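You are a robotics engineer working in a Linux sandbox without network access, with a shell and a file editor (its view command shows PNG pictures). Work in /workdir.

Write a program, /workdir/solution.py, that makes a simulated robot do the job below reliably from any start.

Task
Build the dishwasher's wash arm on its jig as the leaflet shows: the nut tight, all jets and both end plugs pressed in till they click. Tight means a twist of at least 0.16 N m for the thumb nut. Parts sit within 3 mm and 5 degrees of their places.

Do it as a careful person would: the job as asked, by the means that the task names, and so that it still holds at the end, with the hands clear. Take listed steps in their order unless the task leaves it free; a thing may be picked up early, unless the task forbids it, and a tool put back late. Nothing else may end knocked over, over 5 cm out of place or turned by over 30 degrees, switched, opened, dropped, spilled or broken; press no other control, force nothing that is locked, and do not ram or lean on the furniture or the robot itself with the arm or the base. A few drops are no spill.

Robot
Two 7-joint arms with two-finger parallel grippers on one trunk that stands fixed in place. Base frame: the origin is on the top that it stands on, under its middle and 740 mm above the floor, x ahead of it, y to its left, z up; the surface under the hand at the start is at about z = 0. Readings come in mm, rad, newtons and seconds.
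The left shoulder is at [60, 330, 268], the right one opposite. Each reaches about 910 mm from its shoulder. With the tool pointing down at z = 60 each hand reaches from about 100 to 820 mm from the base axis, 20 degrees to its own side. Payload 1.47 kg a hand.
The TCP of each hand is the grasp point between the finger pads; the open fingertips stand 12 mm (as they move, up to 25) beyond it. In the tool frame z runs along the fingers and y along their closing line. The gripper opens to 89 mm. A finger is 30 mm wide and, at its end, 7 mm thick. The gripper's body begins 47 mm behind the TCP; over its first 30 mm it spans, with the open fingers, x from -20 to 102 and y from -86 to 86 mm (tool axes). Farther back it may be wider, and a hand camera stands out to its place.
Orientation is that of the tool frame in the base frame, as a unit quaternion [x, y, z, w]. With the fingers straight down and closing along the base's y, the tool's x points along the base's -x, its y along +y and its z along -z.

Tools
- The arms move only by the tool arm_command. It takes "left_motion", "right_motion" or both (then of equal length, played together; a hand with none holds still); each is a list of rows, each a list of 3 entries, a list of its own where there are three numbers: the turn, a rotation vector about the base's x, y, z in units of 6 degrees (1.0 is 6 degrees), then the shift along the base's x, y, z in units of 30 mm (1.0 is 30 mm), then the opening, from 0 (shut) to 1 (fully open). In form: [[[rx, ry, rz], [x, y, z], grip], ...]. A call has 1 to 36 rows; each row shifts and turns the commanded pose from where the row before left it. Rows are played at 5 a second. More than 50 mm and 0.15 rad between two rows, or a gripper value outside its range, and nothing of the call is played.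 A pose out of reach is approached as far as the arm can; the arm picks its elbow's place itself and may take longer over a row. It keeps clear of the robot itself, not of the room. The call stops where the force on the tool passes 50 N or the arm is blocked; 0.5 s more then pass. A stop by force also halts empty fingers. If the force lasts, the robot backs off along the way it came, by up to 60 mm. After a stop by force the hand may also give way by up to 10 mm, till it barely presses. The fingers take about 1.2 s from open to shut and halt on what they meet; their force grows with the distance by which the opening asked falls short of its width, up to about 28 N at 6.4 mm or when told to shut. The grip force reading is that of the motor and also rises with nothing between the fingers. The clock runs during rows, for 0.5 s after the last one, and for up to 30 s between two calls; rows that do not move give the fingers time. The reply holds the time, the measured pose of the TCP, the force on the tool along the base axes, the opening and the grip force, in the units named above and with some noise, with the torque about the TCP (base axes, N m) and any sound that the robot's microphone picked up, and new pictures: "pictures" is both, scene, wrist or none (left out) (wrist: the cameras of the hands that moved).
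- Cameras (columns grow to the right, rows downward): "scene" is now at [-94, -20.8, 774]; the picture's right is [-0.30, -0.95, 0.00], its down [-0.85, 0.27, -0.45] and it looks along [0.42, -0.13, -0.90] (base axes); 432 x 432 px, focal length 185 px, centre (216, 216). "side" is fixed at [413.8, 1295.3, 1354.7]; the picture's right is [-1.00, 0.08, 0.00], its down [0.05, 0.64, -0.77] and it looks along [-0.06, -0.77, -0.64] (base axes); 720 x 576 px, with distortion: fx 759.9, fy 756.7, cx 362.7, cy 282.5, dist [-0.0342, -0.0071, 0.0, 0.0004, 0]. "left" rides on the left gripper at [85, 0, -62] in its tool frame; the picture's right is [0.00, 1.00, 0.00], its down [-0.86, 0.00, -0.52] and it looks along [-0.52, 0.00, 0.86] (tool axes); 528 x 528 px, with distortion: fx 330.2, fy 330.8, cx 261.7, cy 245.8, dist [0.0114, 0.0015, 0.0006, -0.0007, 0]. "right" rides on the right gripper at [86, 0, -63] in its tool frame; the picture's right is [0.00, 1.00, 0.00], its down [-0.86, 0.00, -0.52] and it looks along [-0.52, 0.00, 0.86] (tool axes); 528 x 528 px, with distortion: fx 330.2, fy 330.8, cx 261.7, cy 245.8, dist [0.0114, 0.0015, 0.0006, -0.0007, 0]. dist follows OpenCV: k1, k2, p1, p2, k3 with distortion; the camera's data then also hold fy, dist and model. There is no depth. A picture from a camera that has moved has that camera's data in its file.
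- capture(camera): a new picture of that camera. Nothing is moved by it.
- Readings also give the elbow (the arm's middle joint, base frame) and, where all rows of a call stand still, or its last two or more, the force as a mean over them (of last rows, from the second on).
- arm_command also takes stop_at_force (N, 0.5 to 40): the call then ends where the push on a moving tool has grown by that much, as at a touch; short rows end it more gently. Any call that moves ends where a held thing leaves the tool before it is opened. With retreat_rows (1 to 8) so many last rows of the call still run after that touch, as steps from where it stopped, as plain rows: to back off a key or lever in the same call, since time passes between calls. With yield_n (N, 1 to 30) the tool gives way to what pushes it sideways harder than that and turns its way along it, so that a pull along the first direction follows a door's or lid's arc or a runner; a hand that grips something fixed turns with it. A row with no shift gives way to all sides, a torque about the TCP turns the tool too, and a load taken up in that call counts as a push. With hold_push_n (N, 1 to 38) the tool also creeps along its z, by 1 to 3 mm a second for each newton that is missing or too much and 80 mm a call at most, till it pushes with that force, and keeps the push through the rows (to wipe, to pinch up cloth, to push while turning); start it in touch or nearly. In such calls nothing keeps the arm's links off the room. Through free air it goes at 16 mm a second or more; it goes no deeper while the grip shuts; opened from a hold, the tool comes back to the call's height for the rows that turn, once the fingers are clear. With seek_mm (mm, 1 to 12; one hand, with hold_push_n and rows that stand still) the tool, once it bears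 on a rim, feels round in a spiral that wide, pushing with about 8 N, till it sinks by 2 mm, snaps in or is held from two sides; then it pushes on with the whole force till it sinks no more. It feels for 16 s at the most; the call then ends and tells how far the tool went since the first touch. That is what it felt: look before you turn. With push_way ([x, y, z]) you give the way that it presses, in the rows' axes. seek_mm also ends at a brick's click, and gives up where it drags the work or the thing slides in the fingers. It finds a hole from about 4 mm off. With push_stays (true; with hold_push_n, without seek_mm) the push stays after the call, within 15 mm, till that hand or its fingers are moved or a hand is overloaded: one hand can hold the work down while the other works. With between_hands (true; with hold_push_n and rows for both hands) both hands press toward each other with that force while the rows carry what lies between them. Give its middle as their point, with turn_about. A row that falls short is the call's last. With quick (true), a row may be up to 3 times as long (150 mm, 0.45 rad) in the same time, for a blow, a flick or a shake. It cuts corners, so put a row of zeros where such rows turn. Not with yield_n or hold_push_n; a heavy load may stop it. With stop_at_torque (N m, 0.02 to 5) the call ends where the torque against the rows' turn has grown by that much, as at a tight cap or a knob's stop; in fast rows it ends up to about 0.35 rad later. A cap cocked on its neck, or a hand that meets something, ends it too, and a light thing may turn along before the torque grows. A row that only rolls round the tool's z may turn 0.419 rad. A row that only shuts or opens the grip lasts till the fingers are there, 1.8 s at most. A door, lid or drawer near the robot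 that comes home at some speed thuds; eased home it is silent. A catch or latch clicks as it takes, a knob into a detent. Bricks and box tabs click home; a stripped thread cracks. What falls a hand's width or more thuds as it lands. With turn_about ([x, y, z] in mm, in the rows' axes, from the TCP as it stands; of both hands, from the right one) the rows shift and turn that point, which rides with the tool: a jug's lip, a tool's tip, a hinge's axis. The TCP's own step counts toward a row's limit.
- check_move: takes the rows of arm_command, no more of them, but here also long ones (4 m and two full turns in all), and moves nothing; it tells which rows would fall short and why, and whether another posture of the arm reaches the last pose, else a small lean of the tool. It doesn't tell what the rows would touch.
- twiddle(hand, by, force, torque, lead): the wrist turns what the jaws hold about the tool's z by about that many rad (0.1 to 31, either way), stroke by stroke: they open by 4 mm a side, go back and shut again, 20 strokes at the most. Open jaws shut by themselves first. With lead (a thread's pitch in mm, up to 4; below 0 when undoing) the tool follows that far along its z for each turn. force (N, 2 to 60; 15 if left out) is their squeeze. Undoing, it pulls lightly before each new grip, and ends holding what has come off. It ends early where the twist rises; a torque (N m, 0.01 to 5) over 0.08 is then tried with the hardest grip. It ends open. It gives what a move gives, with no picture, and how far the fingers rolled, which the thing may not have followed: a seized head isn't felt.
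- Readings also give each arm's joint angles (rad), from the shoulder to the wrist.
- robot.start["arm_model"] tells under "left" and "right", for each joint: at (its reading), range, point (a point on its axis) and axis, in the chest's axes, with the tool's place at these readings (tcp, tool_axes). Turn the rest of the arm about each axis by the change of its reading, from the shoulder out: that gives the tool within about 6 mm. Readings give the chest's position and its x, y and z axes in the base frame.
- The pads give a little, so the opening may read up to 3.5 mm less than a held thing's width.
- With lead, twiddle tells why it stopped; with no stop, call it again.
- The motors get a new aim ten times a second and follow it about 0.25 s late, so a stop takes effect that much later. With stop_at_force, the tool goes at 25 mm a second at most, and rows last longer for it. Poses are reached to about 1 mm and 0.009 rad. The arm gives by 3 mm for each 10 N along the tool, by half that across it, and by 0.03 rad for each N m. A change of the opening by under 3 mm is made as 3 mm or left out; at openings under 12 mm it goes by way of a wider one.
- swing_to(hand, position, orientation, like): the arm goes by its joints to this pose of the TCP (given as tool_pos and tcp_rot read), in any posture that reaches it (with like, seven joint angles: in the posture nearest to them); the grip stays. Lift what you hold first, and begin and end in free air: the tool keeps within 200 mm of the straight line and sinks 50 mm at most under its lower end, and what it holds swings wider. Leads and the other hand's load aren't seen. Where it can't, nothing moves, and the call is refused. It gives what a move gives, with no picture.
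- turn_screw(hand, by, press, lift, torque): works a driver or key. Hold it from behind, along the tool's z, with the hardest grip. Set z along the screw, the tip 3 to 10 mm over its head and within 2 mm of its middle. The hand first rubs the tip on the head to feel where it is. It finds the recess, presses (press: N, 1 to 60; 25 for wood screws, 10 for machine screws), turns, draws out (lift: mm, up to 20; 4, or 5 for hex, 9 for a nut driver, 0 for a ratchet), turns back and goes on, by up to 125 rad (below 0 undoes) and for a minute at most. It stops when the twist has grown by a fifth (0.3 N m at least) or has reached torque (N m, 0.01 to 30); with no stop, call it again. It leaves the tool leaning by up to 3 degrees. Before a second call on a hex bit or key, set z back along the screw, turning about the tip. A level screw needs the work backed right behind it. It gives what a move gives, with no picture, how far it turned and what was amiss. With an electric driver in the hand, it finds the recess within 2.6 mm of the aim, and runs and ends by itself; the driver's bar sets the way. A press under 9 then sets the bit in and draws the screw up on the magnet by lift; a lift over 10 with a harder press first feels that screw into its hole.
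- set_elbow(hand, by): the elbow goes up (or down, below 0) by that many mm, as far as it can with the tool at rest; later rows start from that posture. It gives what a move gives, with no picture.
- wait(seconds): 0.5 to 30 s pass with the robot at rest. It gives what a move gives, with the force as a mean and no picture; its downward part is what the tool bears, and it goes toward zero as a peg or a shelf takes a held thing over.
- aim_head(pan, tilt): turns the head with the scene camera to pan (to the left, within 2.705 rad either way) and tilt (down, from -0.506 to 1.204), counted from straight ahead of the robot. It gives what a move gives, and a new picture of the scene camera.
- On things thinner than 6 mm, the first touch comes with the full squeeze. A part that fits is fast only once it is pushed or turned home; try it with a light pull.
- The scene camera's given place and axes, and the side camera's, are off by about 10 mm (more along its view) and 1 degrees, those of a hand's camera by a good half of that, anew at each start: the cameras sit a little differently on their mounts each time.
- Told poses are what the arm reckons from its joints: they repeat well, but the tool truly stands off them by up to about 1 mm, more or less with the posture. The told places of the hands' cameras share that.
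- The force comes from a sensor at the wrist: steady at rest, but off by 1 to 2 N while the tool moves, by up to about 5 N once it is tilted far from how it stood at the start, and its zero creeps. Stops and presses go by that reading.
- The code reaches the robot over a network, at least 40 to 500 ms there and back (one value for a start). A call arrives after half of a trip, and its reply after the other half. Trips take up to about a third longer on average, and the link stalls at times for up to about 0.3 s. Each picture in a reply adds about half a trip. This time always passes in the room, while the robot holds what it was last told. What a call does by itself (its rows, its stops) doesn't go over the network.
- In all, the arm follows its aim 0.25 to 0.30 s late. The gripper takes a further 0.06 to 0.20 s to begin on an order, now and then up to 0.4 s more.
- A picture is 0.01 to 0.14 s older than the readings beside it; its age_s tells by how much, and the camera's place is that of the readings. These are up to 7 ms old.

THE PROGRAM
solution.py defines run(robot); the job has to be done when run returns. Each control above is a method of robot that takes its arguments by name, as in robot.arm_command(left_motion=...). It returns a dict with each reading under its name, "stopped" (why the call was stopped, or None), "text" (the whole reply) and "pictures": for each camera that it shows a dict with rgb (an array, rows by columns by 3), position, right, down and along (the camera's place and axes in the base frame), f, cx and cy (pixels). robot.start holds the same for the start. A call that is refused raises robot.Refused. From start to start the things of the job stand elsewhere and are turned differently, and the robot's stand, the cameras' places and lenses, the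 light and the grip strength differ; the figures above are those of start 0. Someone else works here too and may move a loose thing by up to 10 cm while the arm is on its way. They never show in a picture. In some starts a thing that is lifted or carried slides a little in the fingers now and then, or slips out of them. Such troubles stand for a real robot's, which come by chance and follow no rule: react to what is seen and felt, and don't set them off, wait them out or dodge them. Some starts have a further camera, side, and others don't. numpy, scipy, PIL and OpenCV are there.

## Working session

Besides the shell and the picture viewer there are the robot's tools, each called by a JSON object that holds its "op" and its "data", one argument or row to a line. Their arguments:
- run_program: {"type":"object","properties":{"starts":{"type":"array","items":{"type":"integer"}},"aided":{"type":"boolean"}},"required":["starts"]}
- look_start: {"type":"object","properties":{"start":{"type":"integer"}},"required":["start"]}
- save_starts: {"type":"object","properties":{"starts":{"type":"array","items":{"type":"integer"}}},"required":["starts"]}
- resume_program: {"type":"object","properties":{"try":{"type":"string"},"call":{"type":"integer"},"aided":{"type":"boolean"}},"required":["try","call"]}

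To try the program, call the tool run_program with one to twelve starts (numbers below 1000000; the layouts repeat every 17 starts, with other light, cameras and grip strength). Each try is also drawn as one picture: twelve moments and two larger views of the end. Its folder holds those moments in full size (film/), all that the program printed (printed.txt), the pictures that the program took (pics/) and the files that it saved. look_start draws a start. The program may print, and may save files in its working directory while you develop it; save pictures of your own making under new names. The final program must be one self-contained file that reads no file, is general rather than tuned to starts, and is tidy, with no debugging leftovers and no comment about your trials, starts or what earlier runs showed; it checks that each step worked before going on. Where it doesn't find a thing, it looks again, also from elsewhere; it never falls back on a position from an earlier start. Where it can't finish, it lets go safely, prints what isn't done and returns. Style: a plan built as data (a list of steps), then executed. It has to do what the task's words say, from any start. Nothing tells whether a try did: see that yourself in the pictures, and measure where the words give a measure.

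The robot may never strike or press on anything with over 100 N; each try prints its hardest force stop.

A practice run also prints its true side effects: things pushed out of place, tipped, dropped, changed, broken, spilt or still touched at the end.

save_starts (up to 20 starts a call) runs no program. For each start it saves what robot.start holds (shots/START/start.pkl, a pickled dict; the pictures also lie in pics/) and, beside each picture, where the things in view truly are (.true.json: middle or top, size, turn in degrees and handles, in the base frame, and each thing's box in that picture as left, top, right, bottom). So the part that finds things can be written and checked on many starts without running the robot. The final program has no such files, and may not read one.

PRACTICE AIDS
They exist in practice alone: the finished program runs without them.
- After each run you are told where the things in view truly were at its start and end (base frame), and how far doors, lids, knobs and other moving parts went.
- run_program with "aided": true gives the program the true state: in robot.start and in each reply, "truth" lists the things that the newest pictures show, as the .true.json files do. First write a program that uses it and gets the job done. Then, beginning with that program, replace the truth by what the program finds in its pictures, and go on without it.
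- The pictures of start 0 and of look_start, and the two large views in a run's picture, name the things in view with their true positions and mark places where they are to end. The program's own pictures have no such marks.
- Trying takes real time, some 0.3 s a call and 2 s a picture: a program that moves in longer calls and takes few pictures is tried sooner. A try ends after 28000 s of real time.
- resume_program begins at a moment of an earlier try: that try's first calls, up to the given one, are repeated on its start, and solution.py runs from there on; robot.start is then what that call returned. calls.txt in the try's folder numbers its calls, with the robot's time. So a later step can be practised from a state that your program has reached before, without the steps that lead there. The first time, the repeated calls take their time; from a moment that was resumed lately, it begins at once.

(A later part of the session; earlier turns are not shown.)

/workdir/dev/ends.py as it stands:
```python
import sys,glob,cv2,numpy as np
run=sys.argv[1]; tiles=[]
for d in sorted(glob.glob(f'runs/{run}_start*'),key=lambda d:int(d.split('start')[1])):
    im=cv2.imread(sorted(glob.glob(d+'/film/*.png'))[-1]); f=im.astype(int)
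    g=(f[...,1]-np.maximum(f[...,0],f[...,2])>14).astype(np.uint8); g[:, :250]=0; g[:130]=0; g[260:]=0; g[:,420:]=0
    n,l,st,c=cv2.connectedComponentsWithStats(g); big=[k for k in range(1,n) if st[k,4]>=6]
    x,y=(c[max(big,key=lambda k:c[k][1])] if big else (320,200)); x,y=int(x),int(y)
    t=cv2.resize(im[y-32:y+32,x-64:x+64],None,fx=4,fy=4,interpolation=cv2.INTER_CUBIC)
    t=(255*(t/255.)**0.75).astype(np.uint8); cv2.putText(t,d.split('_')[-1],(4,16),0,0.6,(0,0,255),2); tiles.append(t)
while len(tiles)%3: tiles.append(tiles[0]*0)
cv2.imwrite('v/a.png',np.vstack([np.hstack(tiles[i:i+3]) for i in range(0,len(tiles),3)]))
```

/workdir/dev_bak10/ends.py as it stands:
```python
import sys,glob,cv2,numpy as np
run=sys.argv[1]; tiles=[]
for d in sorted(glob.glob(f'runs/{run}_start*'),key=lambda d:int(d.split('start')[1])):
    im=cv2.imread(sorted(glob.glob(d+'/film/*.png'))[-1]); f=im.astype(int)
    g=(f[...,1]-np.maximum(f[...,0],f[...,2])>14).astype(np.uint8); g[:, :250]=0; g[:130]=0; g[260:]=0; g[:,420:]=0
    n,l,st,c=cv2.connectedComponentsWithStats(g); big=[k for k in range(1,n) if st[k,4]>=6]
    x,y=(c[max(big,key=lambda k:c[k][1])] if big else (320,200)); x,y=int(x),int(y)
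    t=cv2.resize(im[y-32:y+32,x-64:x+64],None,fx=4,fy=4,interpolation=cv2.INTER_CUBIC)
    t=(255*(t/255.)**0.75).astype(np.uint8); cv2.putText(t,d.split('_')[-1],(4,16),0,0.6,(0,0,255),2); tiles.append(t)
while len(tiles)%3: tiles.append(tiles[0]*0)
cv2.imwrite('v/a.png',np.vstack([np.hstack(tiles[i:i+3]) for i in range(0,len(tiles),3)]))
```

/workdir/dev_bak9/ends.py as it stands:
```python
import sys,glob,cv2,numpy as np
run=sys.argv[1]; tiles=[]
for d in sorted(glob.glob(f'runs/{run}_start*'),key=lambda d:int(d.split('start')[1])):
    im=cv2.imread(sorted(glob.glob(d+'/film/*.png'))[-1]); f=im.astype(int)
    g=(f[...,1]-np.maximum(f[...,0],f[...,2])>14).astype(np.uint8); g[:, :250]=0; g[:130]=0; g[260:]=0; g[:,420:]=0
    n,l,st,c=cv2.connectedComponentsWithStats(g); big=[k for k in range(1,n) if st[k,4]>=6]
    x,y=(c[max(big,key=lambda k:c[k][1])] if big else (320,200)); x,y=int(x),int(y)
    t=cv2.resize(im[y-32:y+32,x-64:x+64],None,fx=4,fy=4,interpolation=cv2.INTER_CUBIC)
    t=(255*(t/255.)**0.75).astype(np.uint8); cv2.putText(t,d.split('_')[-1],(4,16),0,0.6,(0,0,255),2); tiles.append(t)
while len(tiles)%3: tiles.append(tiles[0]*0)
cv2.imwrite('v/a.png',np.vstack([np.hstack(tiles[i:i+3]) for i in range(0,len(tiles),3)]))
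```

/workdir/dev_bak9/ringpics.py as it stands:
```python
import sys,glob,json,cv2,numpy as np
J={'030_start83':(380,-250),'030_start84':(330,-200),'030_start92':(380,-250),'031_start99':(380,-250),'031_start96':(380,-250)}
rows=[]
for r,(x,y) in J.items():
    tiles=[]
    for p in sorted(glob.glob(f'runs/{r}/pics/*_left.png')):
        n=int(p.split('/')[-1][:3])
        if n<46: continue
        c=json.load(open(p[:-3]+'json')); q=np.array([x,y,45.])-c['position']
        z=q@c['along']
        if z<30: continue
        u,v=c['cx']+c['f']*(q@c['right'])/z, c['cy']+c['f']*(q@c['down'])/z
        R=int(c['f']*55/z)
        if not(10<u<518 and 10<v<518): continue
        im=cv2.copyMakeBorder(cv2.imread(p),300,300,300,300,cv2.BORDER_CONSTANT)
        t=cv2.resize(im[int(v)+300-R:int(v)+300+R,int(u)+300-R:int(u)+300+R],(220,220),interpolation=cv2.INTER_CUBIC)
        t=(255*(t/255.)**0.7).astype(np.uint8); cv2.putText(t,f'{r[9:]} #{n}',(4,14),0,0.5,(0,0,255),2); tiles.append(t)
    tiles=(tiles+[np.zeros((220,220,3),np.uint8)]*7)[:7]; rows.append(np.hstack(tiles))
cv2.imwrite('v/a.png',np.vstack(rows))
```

{"op": "run_program", "data": {
  "starts": [120,123,124,125,126,127,128,129,130,131,132,133]
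}}

```text
start 120: the program ran to its end; ended at 735 s after 424 calls; force stops 0; side effects: none; picture: runs/034_start120/film.png
truly, at the start (base frame, mm): wash arm middle [214.0, -205.0, 12.0], turned -74.0 degrees; bearing ring middle [288.0, 26.0, 5.0], turned -147.0 degrees; bearing ring middle [105.0, 27.0, 5.0], turned -138.0 degrees; blue jet middle [299.0, -468.0, 19.0], turned -90.0 degrees; blue jet middle [343.0, -512.0, 19.0], turned -90.0 degrees; blue jet middle [387.0, -468.0, 19.0], turned -90.0 degrees; blue jet middle [387.0, -512.0, 19.0], turned -90.0 degrees; blue jet middle [431.0, -468.0, 19.0], turned -90.0 degrees; blue jet middle [299.0, -512.0, 19.0], turned -90.0 degrees; orange jet middle [343.0, -468.0, 19.0], turned -90.0 degrees; orange jet middle [431.0, -512.0, 19.0], turned -90.0 degrees; end plug middle [439.0, 21.0, 10.0], turned -114.0 degrees; end plug middle [470.0, 100.0, 10.0], turned -95.0 degrees; thumb nut middle [463.0, -62.0, 9.0], turned 79.0 degrees; wash arm leaflet middle [614.0, -91.0, 133.0], turned -87.0 degrees; pan support middle [395.0, 300.0, 31.0], turned -70.0 degrees
truly, at the end (base frame, mm): wash arm middle [380.0, -199.0, 51.0], turned -90.0 degrees; bearing ring middle [380.0, -200.0, 68.0], turned 132.0 degrees; blue jet middle [380.0, -311.0, 66.0], turned -90.0 degrees; orange jet middle [380.0, -47.0, 66.0], turned -90.0 degrees; orange jet middle [380.0, -351.0, 66.0], turned -90.0 degrees; end plug middle [380.0, -5.0, 51.0], turned 179.0 degrees; end plug middle [379.0, -394.0, 51.0], turned 0.0 degrees; thumb nut middle [380.0, -200.0, 82.0], turned 141.0 degrees; pan support middle [395.0, 300.0, 31.0], turned -70.0 degrees; spill ring middle [395.0, 459.0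, 9.0], turned -90.0 degrees; small burner head middle [228.0, 390.0, 13.0], turned 75.0 degrees; large burner cap middle [228.0, 480.0, 8.0], turned -90.0 degrees
The wash arm is built.

start 123: the program ran to its end; ended at 825 s after 442 calls; force stops 0; side effects: none; picture: runs/034_start123/film.png
truly, at the start (base frame, mm): wash arm middle [227.0, -214.0, 12.0], turned -93.0 degrees; bearing ring middle [132.0, -15.0, 5.0], turned 121.0 degrees; bearing ring middle [325.0, 42.0, 5.0], turned 10.0 degrees; blue jet middle [249.0, -468.0, 19.0], turned -90.0 degrees; blue jet middle [293.0, -512.0, 19.0], turned -90.0 degrees; blue jet middle [337.0, -468.0, 19.0], turned -90.0 degrees; blue jet middle [337.0, -512.0, 19.0], turned -90.0 degrees; blue jet middle [381.0, -468.0, 19.0], turned -90.0 degrees; blue jet middle [249.0, -512.0, 19.0], turned -90.0 degrees; orange jet middle [293.0, -468.0, 19.0], turned -90.0 degrees; orange jet middle [381.0, -512.0, 19.0], turned -90.0 degrees; end plug middle [473.0, 90.0, 10.0], turned -85.0 degrees; end plug middle [402.0, 176.0, 10.0], turned -103.0 degrees; thumb nut middle [425.0, -139.0, 9.0], turned -126.0 degrees; wash arm leaflet middle [571.0, -198.0, 133.0], turned -92.0 degrees
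truly, at the end (base frame, mm): wash arm middle [330.0, -199.0, 51.0], turned -90.0 degrees; bearing ring middle [330.0, -200.0, 68.0], turned -179.0 degrees; bearing ring middle [330.0, -200.0, 35.0], turned 10.0 degrees; blue jet middle [330.0, -157.0, 66.0], turned -1.0 degrees; blue jet middle [330.0, -276.0, 66.0], turned -91.0 degrees; blue jet middle [330.0, -87.0, 66.0], turned 180.0 degrees; blue jet middle [330.0, -241.0, 66.0], turned -30.0 degrees; blue jet middle [330.0, -122.0, 66.0], turned -90.0 degrees; blue jet middle [330.0, -311.0, 66.0], turned -91.0 degrees; orange jet middle [331.0, -47.0, 66.0], turned -90.0 degrees; orange jet middle [330.0, -351.0, 66.0], turned -90.0 degrees; end plug middle [331.0, -5.0, 51.0], turned 180.0 degrees; end plug middle [329.0, -394.0, 51.0], turned 0.0 degrees; thumb nut middle [330.0, -200.0, 82.0], turned -42.0 degrees; pan support middle [345.0, 300.0, 31.0], turned -70.0 degrees; spill ring middle [345.0, 459.0, 9.0], turned -90.0 degrees
The wash arm is built.

start 124: the program ran to its end; ended at 690 s after 397 calls; force stops 0; side effects: none; picture: runs/034_start124/film.png
truly, at the start (base frame, mm): wash arm middle [251.0, -231.0, 12.0], turned -79.0 degrees; bearing ring middle [336.0, 19.0, 5.0], turned -25.0 degrees; bearing ring middle [191.0, 56.0, 5.0], turned -73.0 degrees; blue jet middle [299.0, -468.0, 19.0], turned -90.0 degrees; blue jet middle [343.0, -512.0, 19.0], turned -90.0 degrees; blue jet middle [387.0, -468.0, 19.0], turned -90.0 degrees; blue jet middle [387.0, -512.0, 19.0], turned -90.0 degrees; blue jet middle [431.0, -468.0, 19.0], turned -90.0 degrees; blue jet middle [299.0, -512.0, 19.0], turned -90.0 degrees; orange jet middle [343.0, -468.0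, 19.0], turned -90.0 degrees; orange jet middle [431.0, -512.0, 19.0], turned -90.0 degrees; end plug middle [452.0, 64.0, 10.0], turned -134.0 degrees; end plug middle [456.0, 130.0, 10.0], turned -55.0 degrees; thumb nut middle [323.0, 85.0, 9.0], turned 98.0 degrees; wash arm leaflet middle [590.0, -267.0, 133.0], turned -80.0 degrees; pan support middle [395.0, 300.0, 31.0], turned -70.0 degrees
truly, at the end (base frame, mm): wash arm middle [380.0, -199.0, 51.0], turned -90.0 degrees; bearing ring middle [380.0, -200.0, 68.0], turned -73.0 degrees; blue jet middle [380.0, -276.0, 66.0], turned -89.0 degrees; blue jet middle [380.0, -87.0, 66.0], turned -180.0 degrees; blue jet middle [380.0, -311.0, 66.0], turned -90.0 degrees; orange jet middle [379.0, -47.0, 66.0], turned -90.0 degrees; orange jet middle [381.0, -351.0, 66.0], turned -90.0 degrees; end plug middle [379.0, -5.0, 51.0], turned -180.0 degrees; end plug middle [381.0, -394.0, 51.0], turned 0.0 degrees; thumb nut middle [380.0, -200.0, 82.0], turned 91.0 degrees; pan support middle [395.0, 300.0, 31.0], turned -70.0 degrees; spill ring middle [395.0, 459.0, 9.0], turned -90.0 degrees; wash arm leaflet middle [590.0, -267.0, 133.0], turned -80.0 degrees; small burner head middle [228.0, 390.0, 13.0], turned 75.0 degrees; large burner cap middle [228.0, 480.0, 8.0], turned -90.0 degrees
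The wash arm is built.

start 125: the program ran to its end; ended at 837 s after 471 calls; force stops 0; side effects: none; picture: runs/034_start125/film.png
truly, at the start (base frame, mm): wash arm middle [284.0, -246.0, 12.0], turned -94.0 degrees; bearing ring middle [236.0, 88.0, 5.0], turned 103.0 degrees; bearing ring middle [181.0, -190.0, 5.0], turned -8.0 degrees; blue jet middle [299.0, -518.0, 19.0], turned -90.0 degrees; blue jet middle [343.0, -562.0, 19.0], turned -90.0 degrees; blue jet middle [387.0, -518.0, 19.0], turned -90.0 degrees; blue jet middle [387.0, -562.0, 19.0], turned -90.0 degrees; blue jet middle [431.0, -518.0, 19.0], turned -90.0 degrees; blue jet middle [299.0, -562.0, 19.0], turned -90.0 degrees; orange jet middle [343.0, -518.0, 19.0], turned -90.0 degrees; orange jet middle [431.0, -562.0, 19.0], turned -90.0 degrees; end plug middle [391.0, -53.0, 10.0], turned -105.0 degrees; end plug middle [473.0, -39.0, 10.0], turned -79.0 degrees; thumb nut middle [464.0, -180.0, 9.0], turned 62.0 degrees; wash arm leaflet middle [616.0, -276.0, 133.0], turned -87.0 degrees; pan support middle [395.0, 250.0, 31.0], turned -70.0 degrees
truly, at the end (base frame, mm): wash arm middle [380.0, -249.0, 51.0], turned -90.0 degrees; bearing ring middle [380.0, -250.0, 68.0], turned 103.0 degrees; bearing ring middle [380.0, -251.0, 35.0], turned -9.0 degrees; blue jet middle [380.0, -207.0, 66.0], turned 0.0 degrees; blue jet middle [380.0, -326.0, 66.0], turned -90.0 degrees; blue jet middle [380.0, -137.0, 66.0], turned -180.0 degrees; blue jet middle [380.0, -291.0, 66.0], turned -29.0 degrees; blue jet middle [380.0, -172.0, 66.0], turned -90.0 degrees; blue jet middle [380.0, -361.0, 66.0], turned 93.0 degrees; orange jet middle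 [379.0, -97.0, 66.0], turned -90.0 degrees; orange jet middle [381.0, -401.0, 66.0], turned -90.0 degrees; end plug middle [381.0, -444.0, 51.0], turned 0.0 degrees; end plug middle [379.0, -55.0, 51.0], turned -180.0 degrees; thumb nut middle [380.0, -250.0, 82.0], turned 62.0 degrees; spill ring middle [395.0, 409.0, 9.0], turned -90.0 degrees; pan support middle [395.0, 250.0, 31.0], turned -70.0 degrees
blue jet at -112 mm: the blue jet slipped out
The wash arm is built.

start 126: the program ran to its end; ended at 806 s after 483 calls; force stops 0; side effects: none; picture: runs/034_start126/film.png
truly, at the start (base frame, mm): wash arm middle [237.0, -280.0, 12.0], turned -75.0 degrees; bearing ring middle [225.0, 87.0, 5.0], turned 124.0 degrees; bearing ring middle [355.0, 31.0, 5.0], turned -166.0 degrees; blue jet middle [299.0, -518.0, 19.0], turned -90.0 degrees; blue jet middle [343.0, -562.0, 19.0], turned -90.0 degrees; blue jet middle [387.0, -518.0, 19.0], turned -90.0 degrees; blue jet middle [387.0, -562.0, 19.0], turned -90.0 degrees; blue jet middle [431.0, -518.0, 19.0], turned -90.0 degrees; blue jet middle [299.0, -562.0, 19.0], turned -90.0 degrees; orange jet middle [343.0, -518.0, 19.0], turned -90.0 degrees; orange jet middle [431.0, -562.0, 19.0], turned -90.0 degrees; end plug middle [396.0, -62.0, 10.0], turned -151.0 degrees; end plug middle [435.0, -1.0, 10.0], turned -91.0 degrees; thumb nut middle [266.0, 8.0, 9.0], turned 150.0 degrees; wash arm leaflet middle [585.0, -182.0, 133.0], turned -92.0 degrees; pan support middle [395.0, 250.0, 31.0], turned -70.0 degrees
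truly, at the end (base frame, mm): wash arm middle [380.0, -249.0, 51.0], turned -90.0 degrees; bearing ring middle [380.0, -250.0, 68.0], turned 125.0 degrees; bearing ring middle [380.0, -250.0, 35.0], turned -164.0 degrees; blue jet middle [380.0, -207.0, 66.0], turned 0.0 degrees; blue jet middle [380.0, -326.0, 66.0], turned -89.0 degrees; blue jet middle [380.0, -137.0, 66.0], turned -180.0 degrees; blue jet middle [380.0, -291.0, 66.0], turned -30.0 degrees; blue jet middle [380.0, -172.0, 66.0], turned -112.0 degrees; blue jet middle [380.0, -361.0, 66.0], turned -14.0 degrees; orange jet middle [380.0, -97.0, 66.0], turned -90.0 degrees; orange jet middle [380.0, -401.0, 66.0], turned -109.0 degrees; end plug middle [380.0, -444.0, 51.0], turned 0.0 degrees; end plug middle [380.0, -55.0, 51.0], turned 180.0 degrees; thumb nut middle [380.0, -250.0, 82.0], turned 142.0 degrees; spill ring middle [395.0, 409.0, 9.0], turned -90.0 degrees; pan support middle [395.0, 250.0, 31.0], turned -70.0 degrees
blue jet at -112 mm: the blue jet slipped out
The wash arm is built.

start 127: the program ran to its end; ended at 787 s after 440 calls; force stops 0; side effects: none; picture: runs/034_start127/film.png
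truly, at the start (base frame, mm): wash arm middle [232.0, -283.0, 12.0], turned -103.0 degrees; bearing ring middle [336.0, 124.0, 5.0], turned 146.0 degrees; bearing ring middle [106.0, -50.0, 5.0], turned 63.0 degrees; blue jet middle [299.0, -518.0, 19.0], turned -90.0 degrees; blue jet middle [343.0, -562.0, 19.0], turned -90.0 degrees; blue jet middle [387.0, -518.0, 19.0], turned -90.0 degrees; blue jet middle [387.0, -562.0, 19.0], turned -90.0 degrees; blue jet middle [431.0, -518.0, 19.0], turned -90.0 degrees; blue jet middle [299.0, -562.0, 19.0], turned -90.0 degrees; orange jet middle [343.0, -518.0, 19.0], turned -90.0 degrees; orange jet middle [431.0, -562.0, 19.0], turned -90.0 degrees; end plug middle [443.0, 28.0, 10.0], turned -96.0 degrees; end plug middle [552.0, 94.0, 10.0], turned -79.0 degrees; thumb nut middle [453.0, -120.0, 9.0], turned 103.0 degrees; wash arm leaflet middle [608.0, -297.0, 133.0], turned -87.0 degrees; pan support middle [395.0, 250.0, 31.0], turned -70.0 degrees
truly, at the end (base frame, mm): wash arm middle [380.0, -249.0, 51.0], turned -90.0 degrees; bearing ring middle [380.0, -250.0, 68.0], turned 146.0 degrees; blue jet middle [380.0, -326.0, 66.0], turned -90.0 degrees; blue jet middle [380.0, -291.0, 66.0], turned -30.0 degrees; blue jet middle [380.0, -361.0, 66.0], turned -89.0 degrees; orange jet middle [380.0, -401.0, 66.0], turned -89.0 degrees; end plug middle [380.0, -55.0, 51.0], turned -180.0 degrees; end plug middle [380.0, -444.0, 51.0], turned 0.0 degrees; thumb nut middle [380.0, -250.0, 82.0], turned 7.0 degrees; spill ring middle [395.0, 409.0, 9.0], turned -90.0 degrees; wash arm leaflet middle [608.0, -297.0, 133.0], turned -87.0 degrees; pan support middle [395.0, 250.0, 31.0], turned -70.0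 degrees; large burner cap middle [228.0, 430.0, 8.0], turned -90.0 degrees; small burner head middle [228.0, 340.0, 13.0], turned 75.0 degrees
thumb nut: the fingers missed the thumb nut
The wash arm is built.

start 128: the program ran to its end; ended at 790 s after 412 calls; force stops 0; side effects: none; picture: runs/034_start128/film.png
truly, at the start (base frame, mm): wash arm middle [268.0, -238.0, 12.0], turned -81.0 degrees; bearing ring middle [416.0, 47.0, 5.0], turned -102.0 degrees; bearing ring middle [240.0, 2.0, 5.0], turned 35.0 degrees; blue jet middle [299.0, -468.0, 19.0], turned -90.0 degrees; blue jet middle [343.0, -512.0, 19.0], turned -90.0 degrees; blue jet middle [387.0, -468.0, 19.0], turned -90.0 degrees; blue jet middle [387.0, -512.0, 19.0], turned -90.0 degrees; blue jet middle [431.0, -468.0, 19.0], turned -90.0 degrees; blue jet middle [299.0, -512.0, 19.0], turned -90.0 degrees; orange jet middle [343.0, -468.0, 19.0], turned -90.0 degrees; orange jet middle [431.0, -512.0, 19.0], turned -90.0 degrees; end plug middle [400.0, -20.0, 10.0], turned -104.0 degrees; end plug middle [420.0, 160.0, 10.0], turned -25.0 degrees; thumb nut middle [649.0, 71.0, 9.0], turned -114.0 degrees; wash arm leaflet middle [581.0, -251.0, 133.0], turned -92.0 degrees; pan support middle [395.0, 300.0, 31.0], turned -70.0 degrees
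truly, at the end (base frame, mm): wash arm middle [380.0, -199.0, 51.0], turned -90.0 degrees; bearing ring middle [380.0, -200.0, 68.0], turned -101.0 degrees; bearing ring middle [379.0, -200.0, 35.0], turned 34.0 degrees; blue jet middle [380.0, -157.0, 66.0], turned -179.0 degrees; blue jet middle [381.0, -276.0, 66.0], turned -90.0 degrees; blue jet middle [379.0, -87.0, 66.0], turned 180.0 degrees; blue jet middle [380.0, -241.0, 66.0], turned -30.0 degrees; blue jet middle [379.0, -122.0, 66.0], turned -89.0 degrees; blue jet middle [381.0, -311.0, 66.0], turned -90.0 degrees; orange jet middle [379.0, -47.0, 66.0], turned -90.0 degrees; orange jet middle [381.0, -351.0, 66.0], turned -90.0 degrees; end plug middle [379.0, -5.0, 51.0], turned -180.0 degrees; end plug middle [381.0, -395.0, 51.0], turned 0.0 degrees; thumb nut middle [380.0, -200.0, 82.0], turned -68.0 degrees; pan support middle [395.0, 300.0, 31.0], turned -70.0 degrees; spill ring middle [395.0, 459.0, 9.0], turned -90.0 degrees
The wash arm is built.

start 129: the program ran to its end; ended at 816 s after 433 calls; force stops 0; side effects: none; picture: runs/034_start129/film.png
truly, at the start (base frame, mm): wash arm middle [213.0, -230.0, 12.0], turned -93.0 degrees; bearing ring middle [170.0, 29.0, 5.0], turned -56.0 degrees; bearing ring middle [277.0, 16.0, 5.0], turned -149.0 degrees; blue jet middle [249.0, -468.0, 19.0], turned -90.0 degrees; blue jet middle [293.0, -512.0, 19.0], turned -90.0 degrees; blue jet middle [337.0, -468.0, 19.0], turned -90.0 degrees; blue jet middle [337.0, -512.0, 19.0], turned -90.0 degrees; blue jet middle [381.0, -468.0, 19.0], turned -90.0 degrees; blue jet middle [249.0, -512.0, 19.0], turned -90.0 degrees; orange jet middle [293.0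, -468.0, 19.0], turned -90.0 degrees; orange jet middle [381.0, -512.0, 19.0], turned -90.0 degrees; end plug middle [426.0, 75.0, 10.0], turned -100.0 degrees; end plug middle [493.0, 64.0, 10.0], turned -92.0 degrees; thumb nut middle [233.0, 81.0, 9.0], turned 56.0 degrees; wash arm leaflet middle [539.0, -221.0, 133.0], turned -90.0 degrees
truly, at the end (base frame, mm): wash arm middle [330.0, -199.0, 51.0], turned -90.0 degrees; bearing ring middle [330.0, -200.0, 68.0], turned -55.0 degrees; bearing ring middle [330.0, -200.0, 35.0], turned -151.0 degrees; blue jet middle [330.0, -157.0, 66.0], turned 0.0 degrees; blue jet middle [330.0, -276.0, 66.0], turned -89.0 degrees; blue jet middle [330.0, -87.0, 66.0], turned 180.0 degrees; blue jet middle [330.0, -241.0, 66.0], turned -30.0 degrees; blue jet middle [330.0, -122.0, 66.0], turned -90.0 degrees; blue jet middle [330.0, -311.0, 66.0], turned -90.0 degrees; orange jet middle [330.0, -47.0, 66.0], turned -91.0 degrees; orange jet middle [330.0, -351.0, 66.0], turned -90.0 degrees; end plug middle [330.0, -5.0, 51.0], turned -180.0 degrees; end plug middle [330.0, -394.0, 51.0], turned 0.0 degrees; thumb nut middle [330.0, -200.0, 82.0], turned 63.0 degrees; pan support middle [345.0, 300.0, 31.0], turned -70.0 degrees; spill ring middle [345.0, 459.0, 9.0], turned -90.0 degrees
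The wash arm is built.

start 130: the program ran to its end; ended at 796 s after 400 calls; force stops 0; side effects: none; picture: runs/034_start130/film.png
truly, at the start (base frame, mm): wash arm middle [213.0, -233.0, 12.0], turned 101.0 degrees; bearing ring middle [294.0, 113.0, 5.0], turned -178.0 degrees; bearing ring middle [426.0, -50.0, 5.0], turned -24.0 degrees; blue jet middle [299.0, -518.0, 19.0], turned -90.0 degrees; blue jet middle [343.0, -562.0, 19.0], turned -90.0 degrees; blue jet middle [387.0, -518.0, 19.0], turned -90.0 degrees; blue jet middle [387.0, -562.0, 19.0], turned -90.0 degrees; blue jet middle [431.0, -518.0, 19.0], turned -90.0 degrees; blue jet middle [299.0, -562.0, 19.0], turned -90.0 degrees; orange jet middle [343.0, -518.0, 19.0], turned -90.0 degrees; orange jet middle [431.0, -562.0, 19.0], turned -90.0 degrees; end plug middle [315.0, -55.0, 10.0], turned -126.0 degrees; end plug middle [456.0, 116.0, 10.0], turned -89.0 degrees; thumb nut middle [465.0, -123.0, 9.0], turned 168.0 degrees; wash arm leaflet middle [607.0, -223.0, 133.0], turned -90.0 degrees; pan support middle [395.0, 250.0, 31.0], turned -70.0 degrees
truly, at the end (base frame, mm): wash arm middle [380.0, -249.0, 51.0], turned 90.0 degrees; bearing ring middle [380.0, -250.0, 68.0], turned -178.0 degrees; blue jet middle [380.0, -326.0, 66.0], turned -91.0 degrees; blue jet middle [380.0, -291.0, 66.0], turned -30.0 degrees; blue jet middle [380.0, -361.0, 66.0], turned -90.0 degrees; orange jet middle [380.0, -401.0, 66.0], turned -90.0 degrees; end plug middle [380.0, -55.0, 51.0], turned 180.0 degrees; end plug middle [380.0, -444.0, 51.0], turned 0.0 degrees; thumb nut middle [380.0, -250.0, 82.0], turned -131.0 degrees; spill ring middle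 [395.0, 409.0, 9.0], turned -90.0 degrees; pan support middle [395.0, 250.0, 31.0], turned -70.0 degrees; large burner cap middle [228.0, 430.0, 8.0], turned -90.0 degrees; small burner head middle [228.0, 340.0, 13.0], turned 75.0 degrees; wash arm leaflet middle [607.0, -223.0, 133.0], turned -90.0 degrees
The wash arm is built.

start 131: the program ran to its end; ended at 845 s after 458 calls; force stops 0; side effects: none; picture: runs/034_start131/film.png
truly, at the start (base frame, mm): wash arm middle [246.0, -266.0, 12.0], turned 101.0 degrees; bearing ring middle [73.0, -106.0, 5.0], turned 88.0 degrees; bearing ring middle [436.0, 1.0, 5.0], turned 66.0 degrees; blue jet middle [299.0, -518.0, 19.0], turned -90.0 degrees; blue jet middle [343.0, -562.0, 19.0], turned -90.0 degrees; blue jet middle [387.0, -518.0, 19.0], turned -90.0 degrees; blue jet middle [387.0, -562.0, 19.0], turned -90.0 degrees; blue jet middle [431.0, -518.0, 19.0], turned -90.0 degrees; blue jet middle [299.0, -562.0, 19.0], turned -90.0 degrees; orange jet middle [343.0, -518.0, 19.0], turned -90.0 degrees; orange jet middle [431.0, -562.0, 19.0], turned -90.0 degrees; end plug middle [363.0, -42.0, 10.0], turned -123.0 degrees; end plug middle [460.0, 86.0, 10.0], turned -86.0 degrees; thumb nut middle [451.0, -122.0, 9.0], turned -125.0 degrees; wash arm leaflet middle [604.0, -248.0, 133.0], turned -86.0 degrees; pan support middle [395.0, 250.0, 31.0], turned -70.0 degrees
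truly, at the end (base frame, mm): wash arm middle [380.0, -249.0, 51.0], turned 90.0 degrees; bearing ring middle [380.0, -250.0, 68.0], turned 88.0 degrees; bearing ring middle [380.0, -250.0, 35.0], turned 65.0 degrees; blue jet middle [380.0, -326.0, 66.0], turned -91.0 degrees; blue jet middle [380.0, -137.0, 66.0], turned 180.0 degrees; blue jet middle [380.0, -291.0, 66.0], turned -30.0 degrees; blue jet middle [380.0, -172.0, 66.0], turned -91.0 degrees; blue jet middle [380.0, -361.0, 66.0], turned -90.0 degrees; orange jet middle [380.0, -97.0, 66.0], turned -77.0 degrees; orange jet middle [380.0, -401.0, 66.0], turned -91.0 degrees; end plug middle [381.0, -55.0, 51.0], turned 180.0 degrees; end plug middle [379.0, -444.0, 51.0], turned 0.0 degrees; thumb nut middle [380.0, -250.0, 82.0], turned -45.0 degrees; spill ring middle [395.0, 409.0, 9.0], turned -90.0 degrees; pan support middle [395.0, 250.0, 31.0], turned -70.0 degrees; large burner cap middle [228.0, 430.0, 8.0], turned -90.0 degrees
wash arm: the wash arm slipped out
blue jet at 42 mm: the blue jet slipped out
The wash arm is built.

start 132: the program ran to its end; ended at 695 s after 422 calls; force stops 0; side effects: none; picture: runs/034_start132/film.png
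truly, at the start (base frame, mm): wash arm middle [230.0, -235.0, 12.0], turned -95.0 degrees; bearing ring middle [115.0, -83.0, 5.0], turned -78.0 degrees; bearing ring middle [484.0, 146.0, 5.0], turned 172.0 degrees; blue jet middle [249.0, -468.0, 19.0], turned -90.0 degrees; blue jet middle [293.0, -512.0, 19.0], turned -90.0 degrees; blue jet middle [337.0, -468.0, 19.0], turned -90.0 degrees; blue jet middle [337.0, -512.0, 19.0], turned -90.0 degrees; blue jet middle [381.0, -468.0, 19.0], turned -90.0 degrees; blue jet middle [249.0, -512.0, 19.0], turned -90.0 degrees; orange jet middle [293.0, -468.0, 19.0], turned -90.0 degrees; orange jet middle [381.0, -512.0, 19.0], turned -90.0 degrees; end plug middle [499.0, -30.0, 10.0], turned -104.0 degrees; end plug middle [444.0, 32.0, 10.0], turned -98.0 degrees; thumb nut middle [292.0, 54.0, 9.0], turned 67.0 degrees; wash arm leaflet middle [567.0, -296.0, 133.0], turned -92.0 degrees
truly, at the end (base frame, mm): wash arm middle [330.0, -199.0, 51.0], turned -90.0 degrees; bearing ring middle [330.0, -199.0, 68.0], turned 171.0 degrees; blue jet middle [330.0, -276.0, 66.0], turned -90.0 degrees; blue jet middle [330.0, -241.0, 66.0], turned -30.0 degrees; blue jet middle [330.0, -311.0, 66.0], turned -90.0 degrees; orange jet middle [329.0, -351.0, 66.0], turned -90.0 degrees; end plug middle [330.0, -5.0, 51.0], turned 180.0 degrees; end plug middle [329.0, -394.0, 51.0], turned 0.0 degrees; thumb nut middle [330.0, -200.0, 82.0], turned 71.0 degrees; wash arm leaflet middle [567.0, -296.0, 133.0], turned -92.0 degrees; pan support middle [345.0, 300.0, 31.0], turned -70.0 degrees; spill ring middle [345.0, 459.0, 9.0], turned -90.0 degrees; small burner head middle [178.0, 390.0, 13.0], turned 75.0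 degrees; large burner cap middle [178.0, 480.0, 8.0], turned -90.0 degrees
The wash arm is built.

start 133: the program ran to its end; ended at 851 s after 510 calls; force stops 0; side effects: none; picture: runs/034_start133/film.png
truly, at the start (base frame, mm): wash arm middle [229.0, -254.0, 12.0], turned -91.0 degrees; bearing ring middle [366.0, -13.0, 5.0], turned -20.0 degrees; bearing ring middle [338.0, -65.0, 5.0], turned 87.0 degrees; blue jet middle [299.0, -518.0, 19.0], turned -90.0 degrees; blue jet middle [343.0, -562.0, 19.0], turned -90.0 degrees; blue jet middle [387.0, -518.0, 19.0], turned -90.0 degrees; blue jet middle [387.0, -562.0, 19.0], turned -90.0 degrees; blue jet middle [431.0, -518.0, 19.0], turned -90.0 degrees; blue jet middle [299.0, -562.0, 19.0], turned -90.0 degrees; orange jet middle [343.0, -518.0, 19.0], turned -90.0 degrees; orange jet middle [431.0, -562.0, 19.0], turned -90.0 degrees; end plug middle [447.0, 14.0, 10.0], turned -120.0 degrees; end plug middle [451.0, 114.0, 10.0], turned -32.0 degrees; thumb nut middle [459.0, -69.0, 9.0], turned 44.0 degrees; wash arm leaflet middle [625.0, -209.0, 133.0], turned -91.0 degrees; pan support middle [395.0, 250.0, 31.0], turned -70.0 degrees
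truly, at the end (base frame, mm): wash arm middle [380.0, -249.0, 51.0], turned -90.0 degrees; bearing ring middle [380.0, -250.0, 35.0], turned -19.0 degrees; bearing ring middle [380.0, -250.0, 68.0], turned 88.0 degrees; blue jet middle [380.0, -207.0, 66.0], turned 0.0 degrees; blue jet middle [381.0, -326.0, 66.0], turned -89.0 degrees; blue jet middle [379.0, -137.0, 66.0], turned 180.0 degrees; blue jet middle [380.0, -291.0, 66.0], turned -29.0 degrees; blue jet middle [379.0, -172.0, 66.0], turned -89.0 degrees; blue jet middle [381.0, -361.0, 66.0], turned -90.0 degrees; orange jet middle [379.0, -97.0, 66.0], turned -89.0 degrees; orange jet middle [381.0, -401.0, 66.0], turned -89.0 degrees; end plug middle [379.0, -55.0, 51.0], turned -180.0 degrees; end plug middle [381.0, -444.0, 51.0], turned 1.0 degrees; thumb nut middle [380.0, -250.0, 82.0], turned 98.0 degrees; spill ring middle [395.0, 409.0, 9.0], turned -90.0 degrees; pan support middle [395.0, 250.0, 31.0], turned -70.0 degrees
The wash arm is built.
```

```bash
cd /workdir && python3 dev/ends.py 034 && cat dev/ringpics.py
```

```text
import sys,glob,json,cv2,numpy as np
J={'032_start96':(380,-250),'032_start100':(380,-250),'032_start102':(330,-200),'032_start107':(380,-200),'032_start109':(380,-250)}
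rows=[]
for r,(x,y) in J.items():
    tiles=[]
    for p in sorted(glob.glob(f'runs/{r}/pics/*_left.png')):
        n=int(p.split('/')[-1][:3])
        if n<46: continue
        c=json.load(open(p[:-3]+'json')); q=np.array([x,y,45.])-c['position']
        z=q@c['along']
        if z<30: continue
        u,v=c['cx']+c['f']*(q@c['right'])/z, c['cy']+c['f']*(q@c['down'])/z
        R=int(c['f']*55/z)
        if not(10<u<518 and 10<v<518): continue
        im=cv2.copyMakeBorder(cv2.imread(p),300,300,300,300,cv2.BORDER_CONSTANT)
        t=cv2.resize(im[int(v)+300-R:int(v)+300+R,int(u)+300-R:int(u)+300+R],(220,220),interpolation=cv2.INTER_CUBIC)
        t=(255*(t/255.)**0.7).astype(np.uint8); cv2.putText(t,f'{r[9:]} #{n}',(4,14),0,0.5,(0,0,255),2); tiles.append(t)
    tiles=(tiles+[np.zeros((220,220,3),np.uint8)]*7)[:7]; rows.append(np.hstack(tiles))
cv2.imwrite('v/a.png',np.vstack(rows))
```

View /workdir/v/a.png

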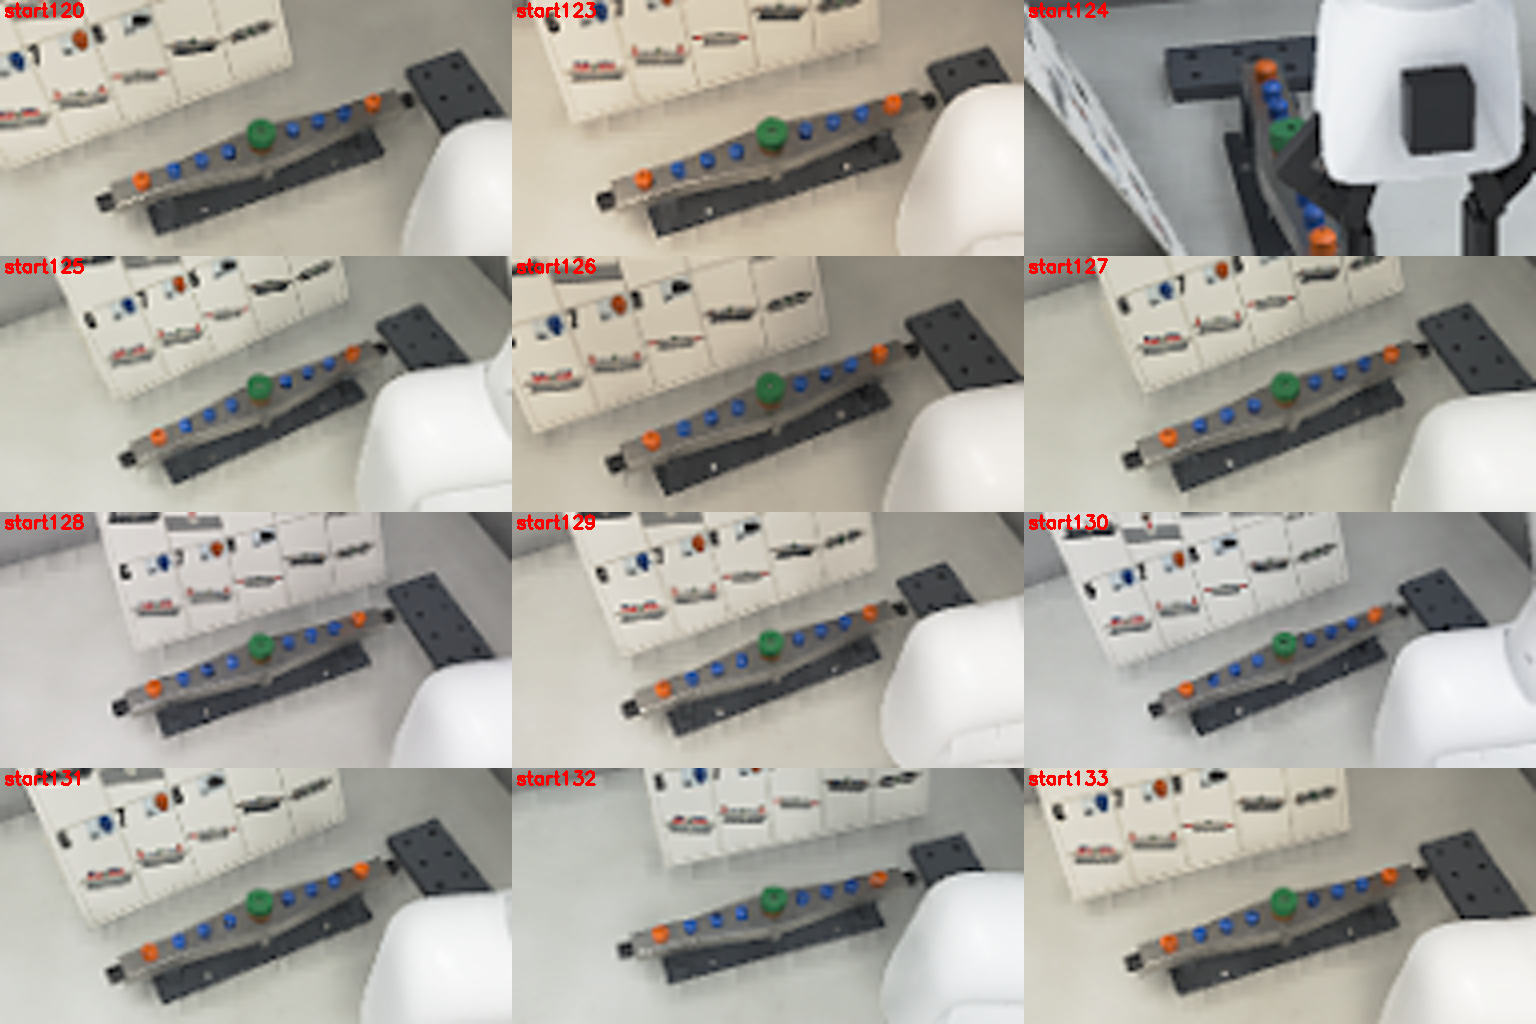

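```bash
cd /workdir && sed -i "s/^J=.*/J={'034_start120':(380,-200),'034_start124':(380,-200),'034_start127':(380,-250),'034_start130':(380,-250),'034_start132':(330,-200)}/" dev/ringpics.py && python3 dev/ringpics.py && ls runs/034_start124/film runs/034_start124/pics | tail -40 && grep -c snap runs/034_start124/calls.txt; tail -3 runs/034_start124/calls.txt
```

```text
140_left.json
140_left.png
150_right.json
150_right.png
156_right.json
156_right.png
160_right.json
160_right.png
165_right.json
165_right.png
171_right.json
171_right.png
176_right.json
176_right.png
179_right.json
179_right.png
185_right.json
185_right.png
190_right.json
190_right.png
195_right.json
195_right.png
220_right.json
220_right.png
245_right.json
245_right.png
267_right.json
267_right.png
293_right.json
293_right.png
317_right.json
317_right.png
338_right.json
338_right.png
364_right.json
364_right.png
387_right.json
387_right.png
414_right.json
414_right.png
0
395 684.1 s arm_command
396 684.3 s check_move
397 690.1 s arm_command
```

View /workdir/v/a.png

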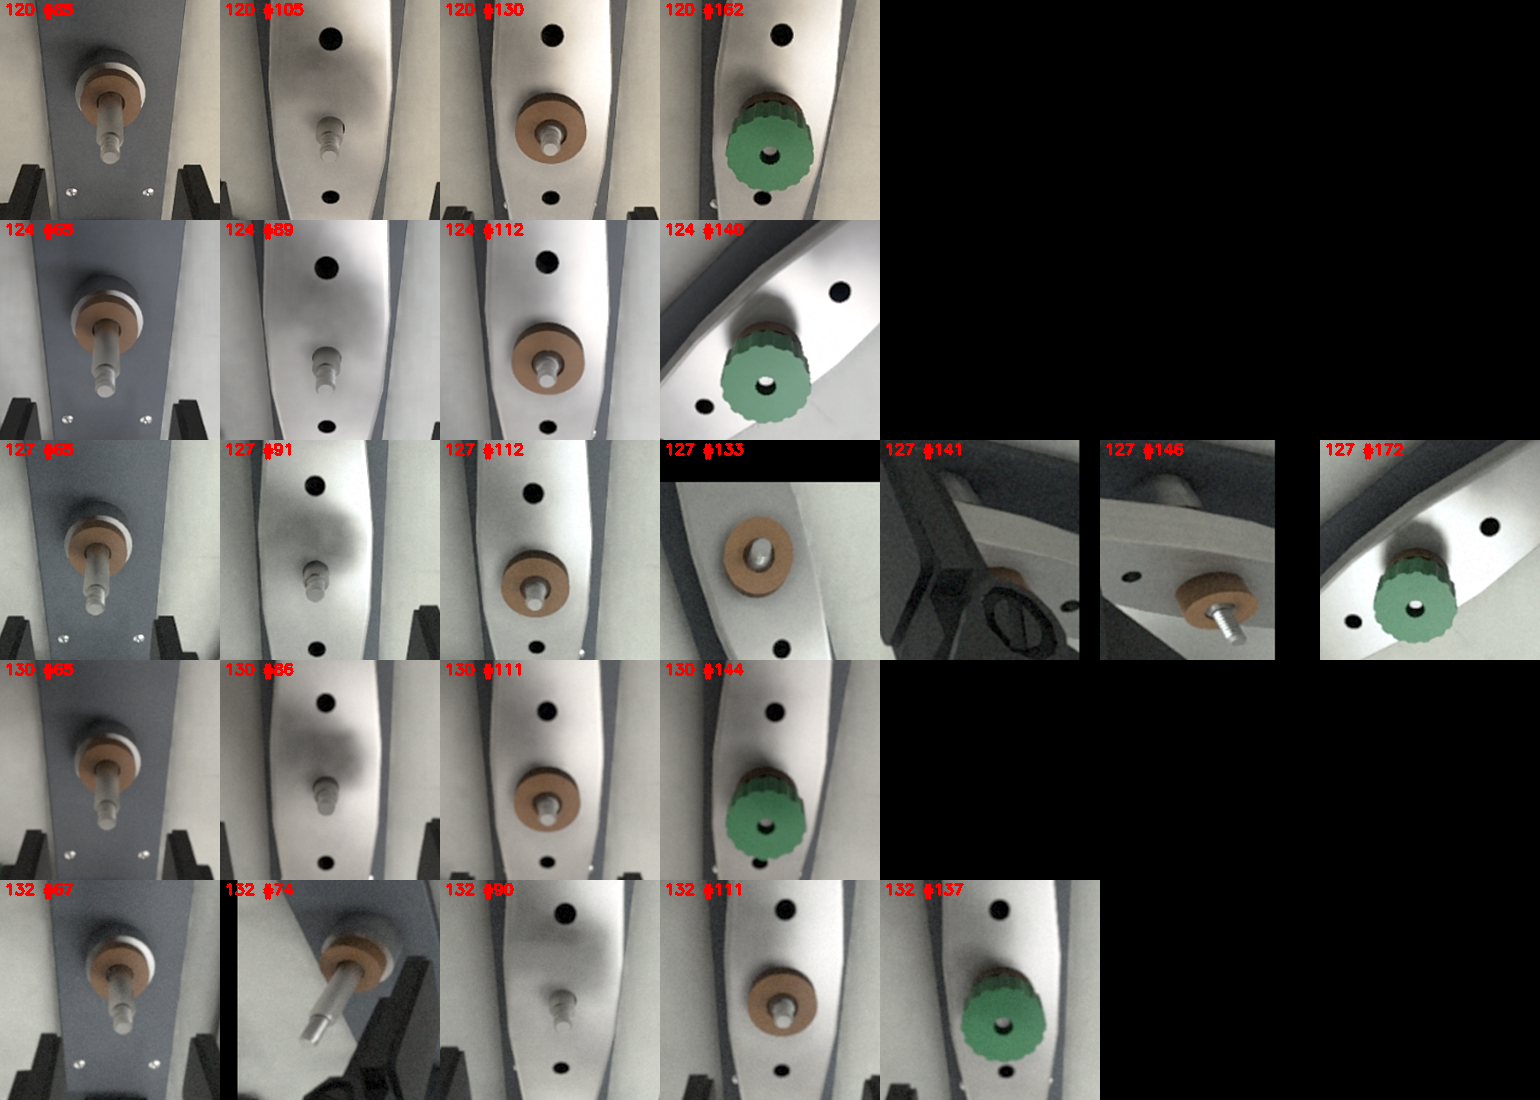

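View /workdir/runs/034_start124/film.png

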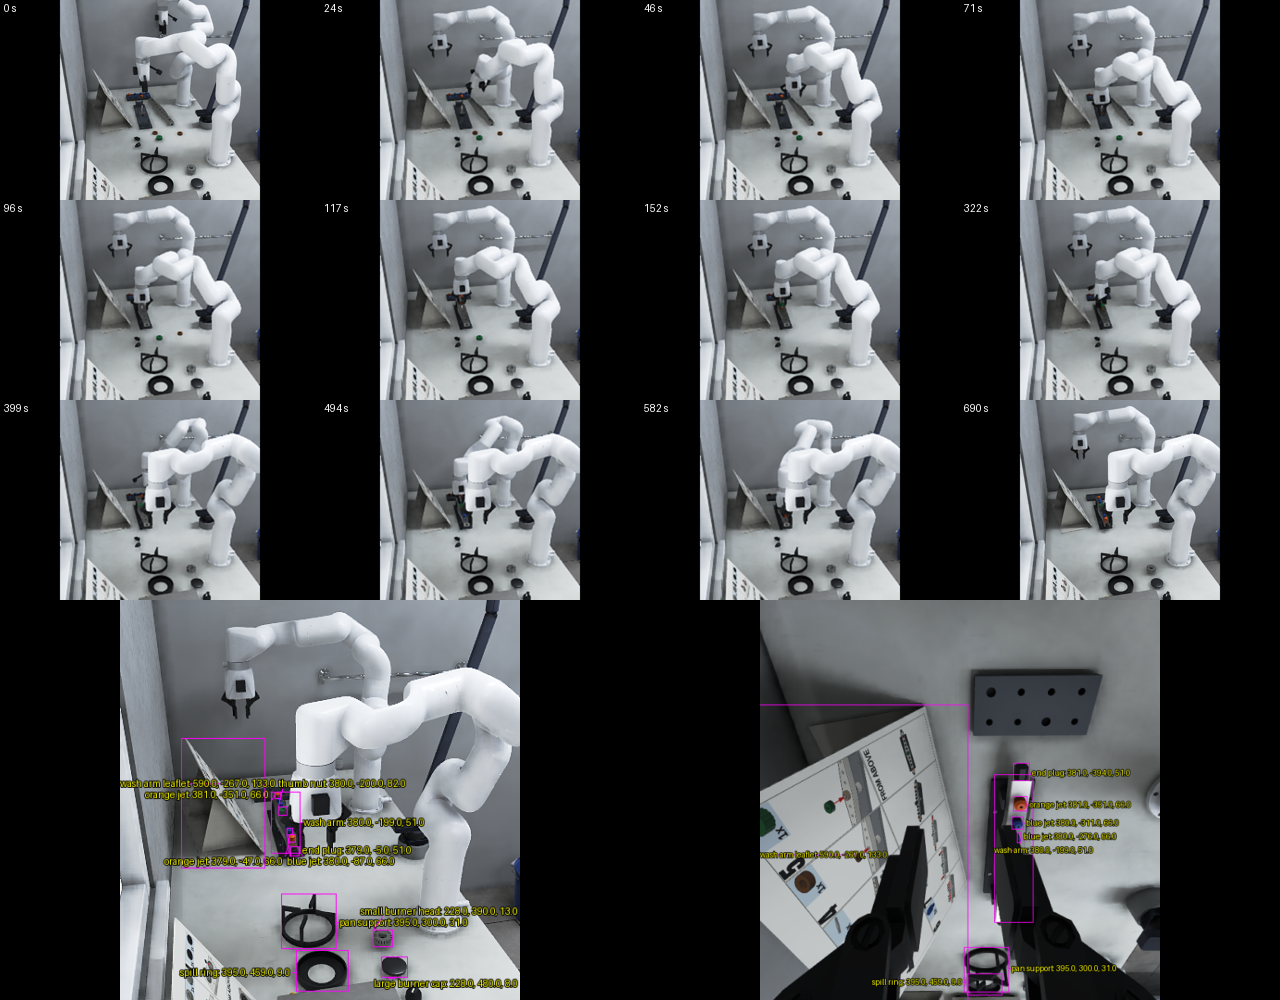

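```bash
cd /workdir && python3 - <<'EOF'
import cv2,numpy as np
t=[cv2.imread(f'runs/034_start124/pics/{n}_right.png') for n in (364,387,414)]
cv2.imwrite('v/b.png',(255*(np.hstack(t)/255.)**0.75).astype(np.uint8))
EOF
md5sum solution.py final_v3.py
```

```text
fddda36181ea19e55c8fb787d72c5031  solution.py
fddda36181ea19e55c8fb787d72c5031  final_v3.py
```

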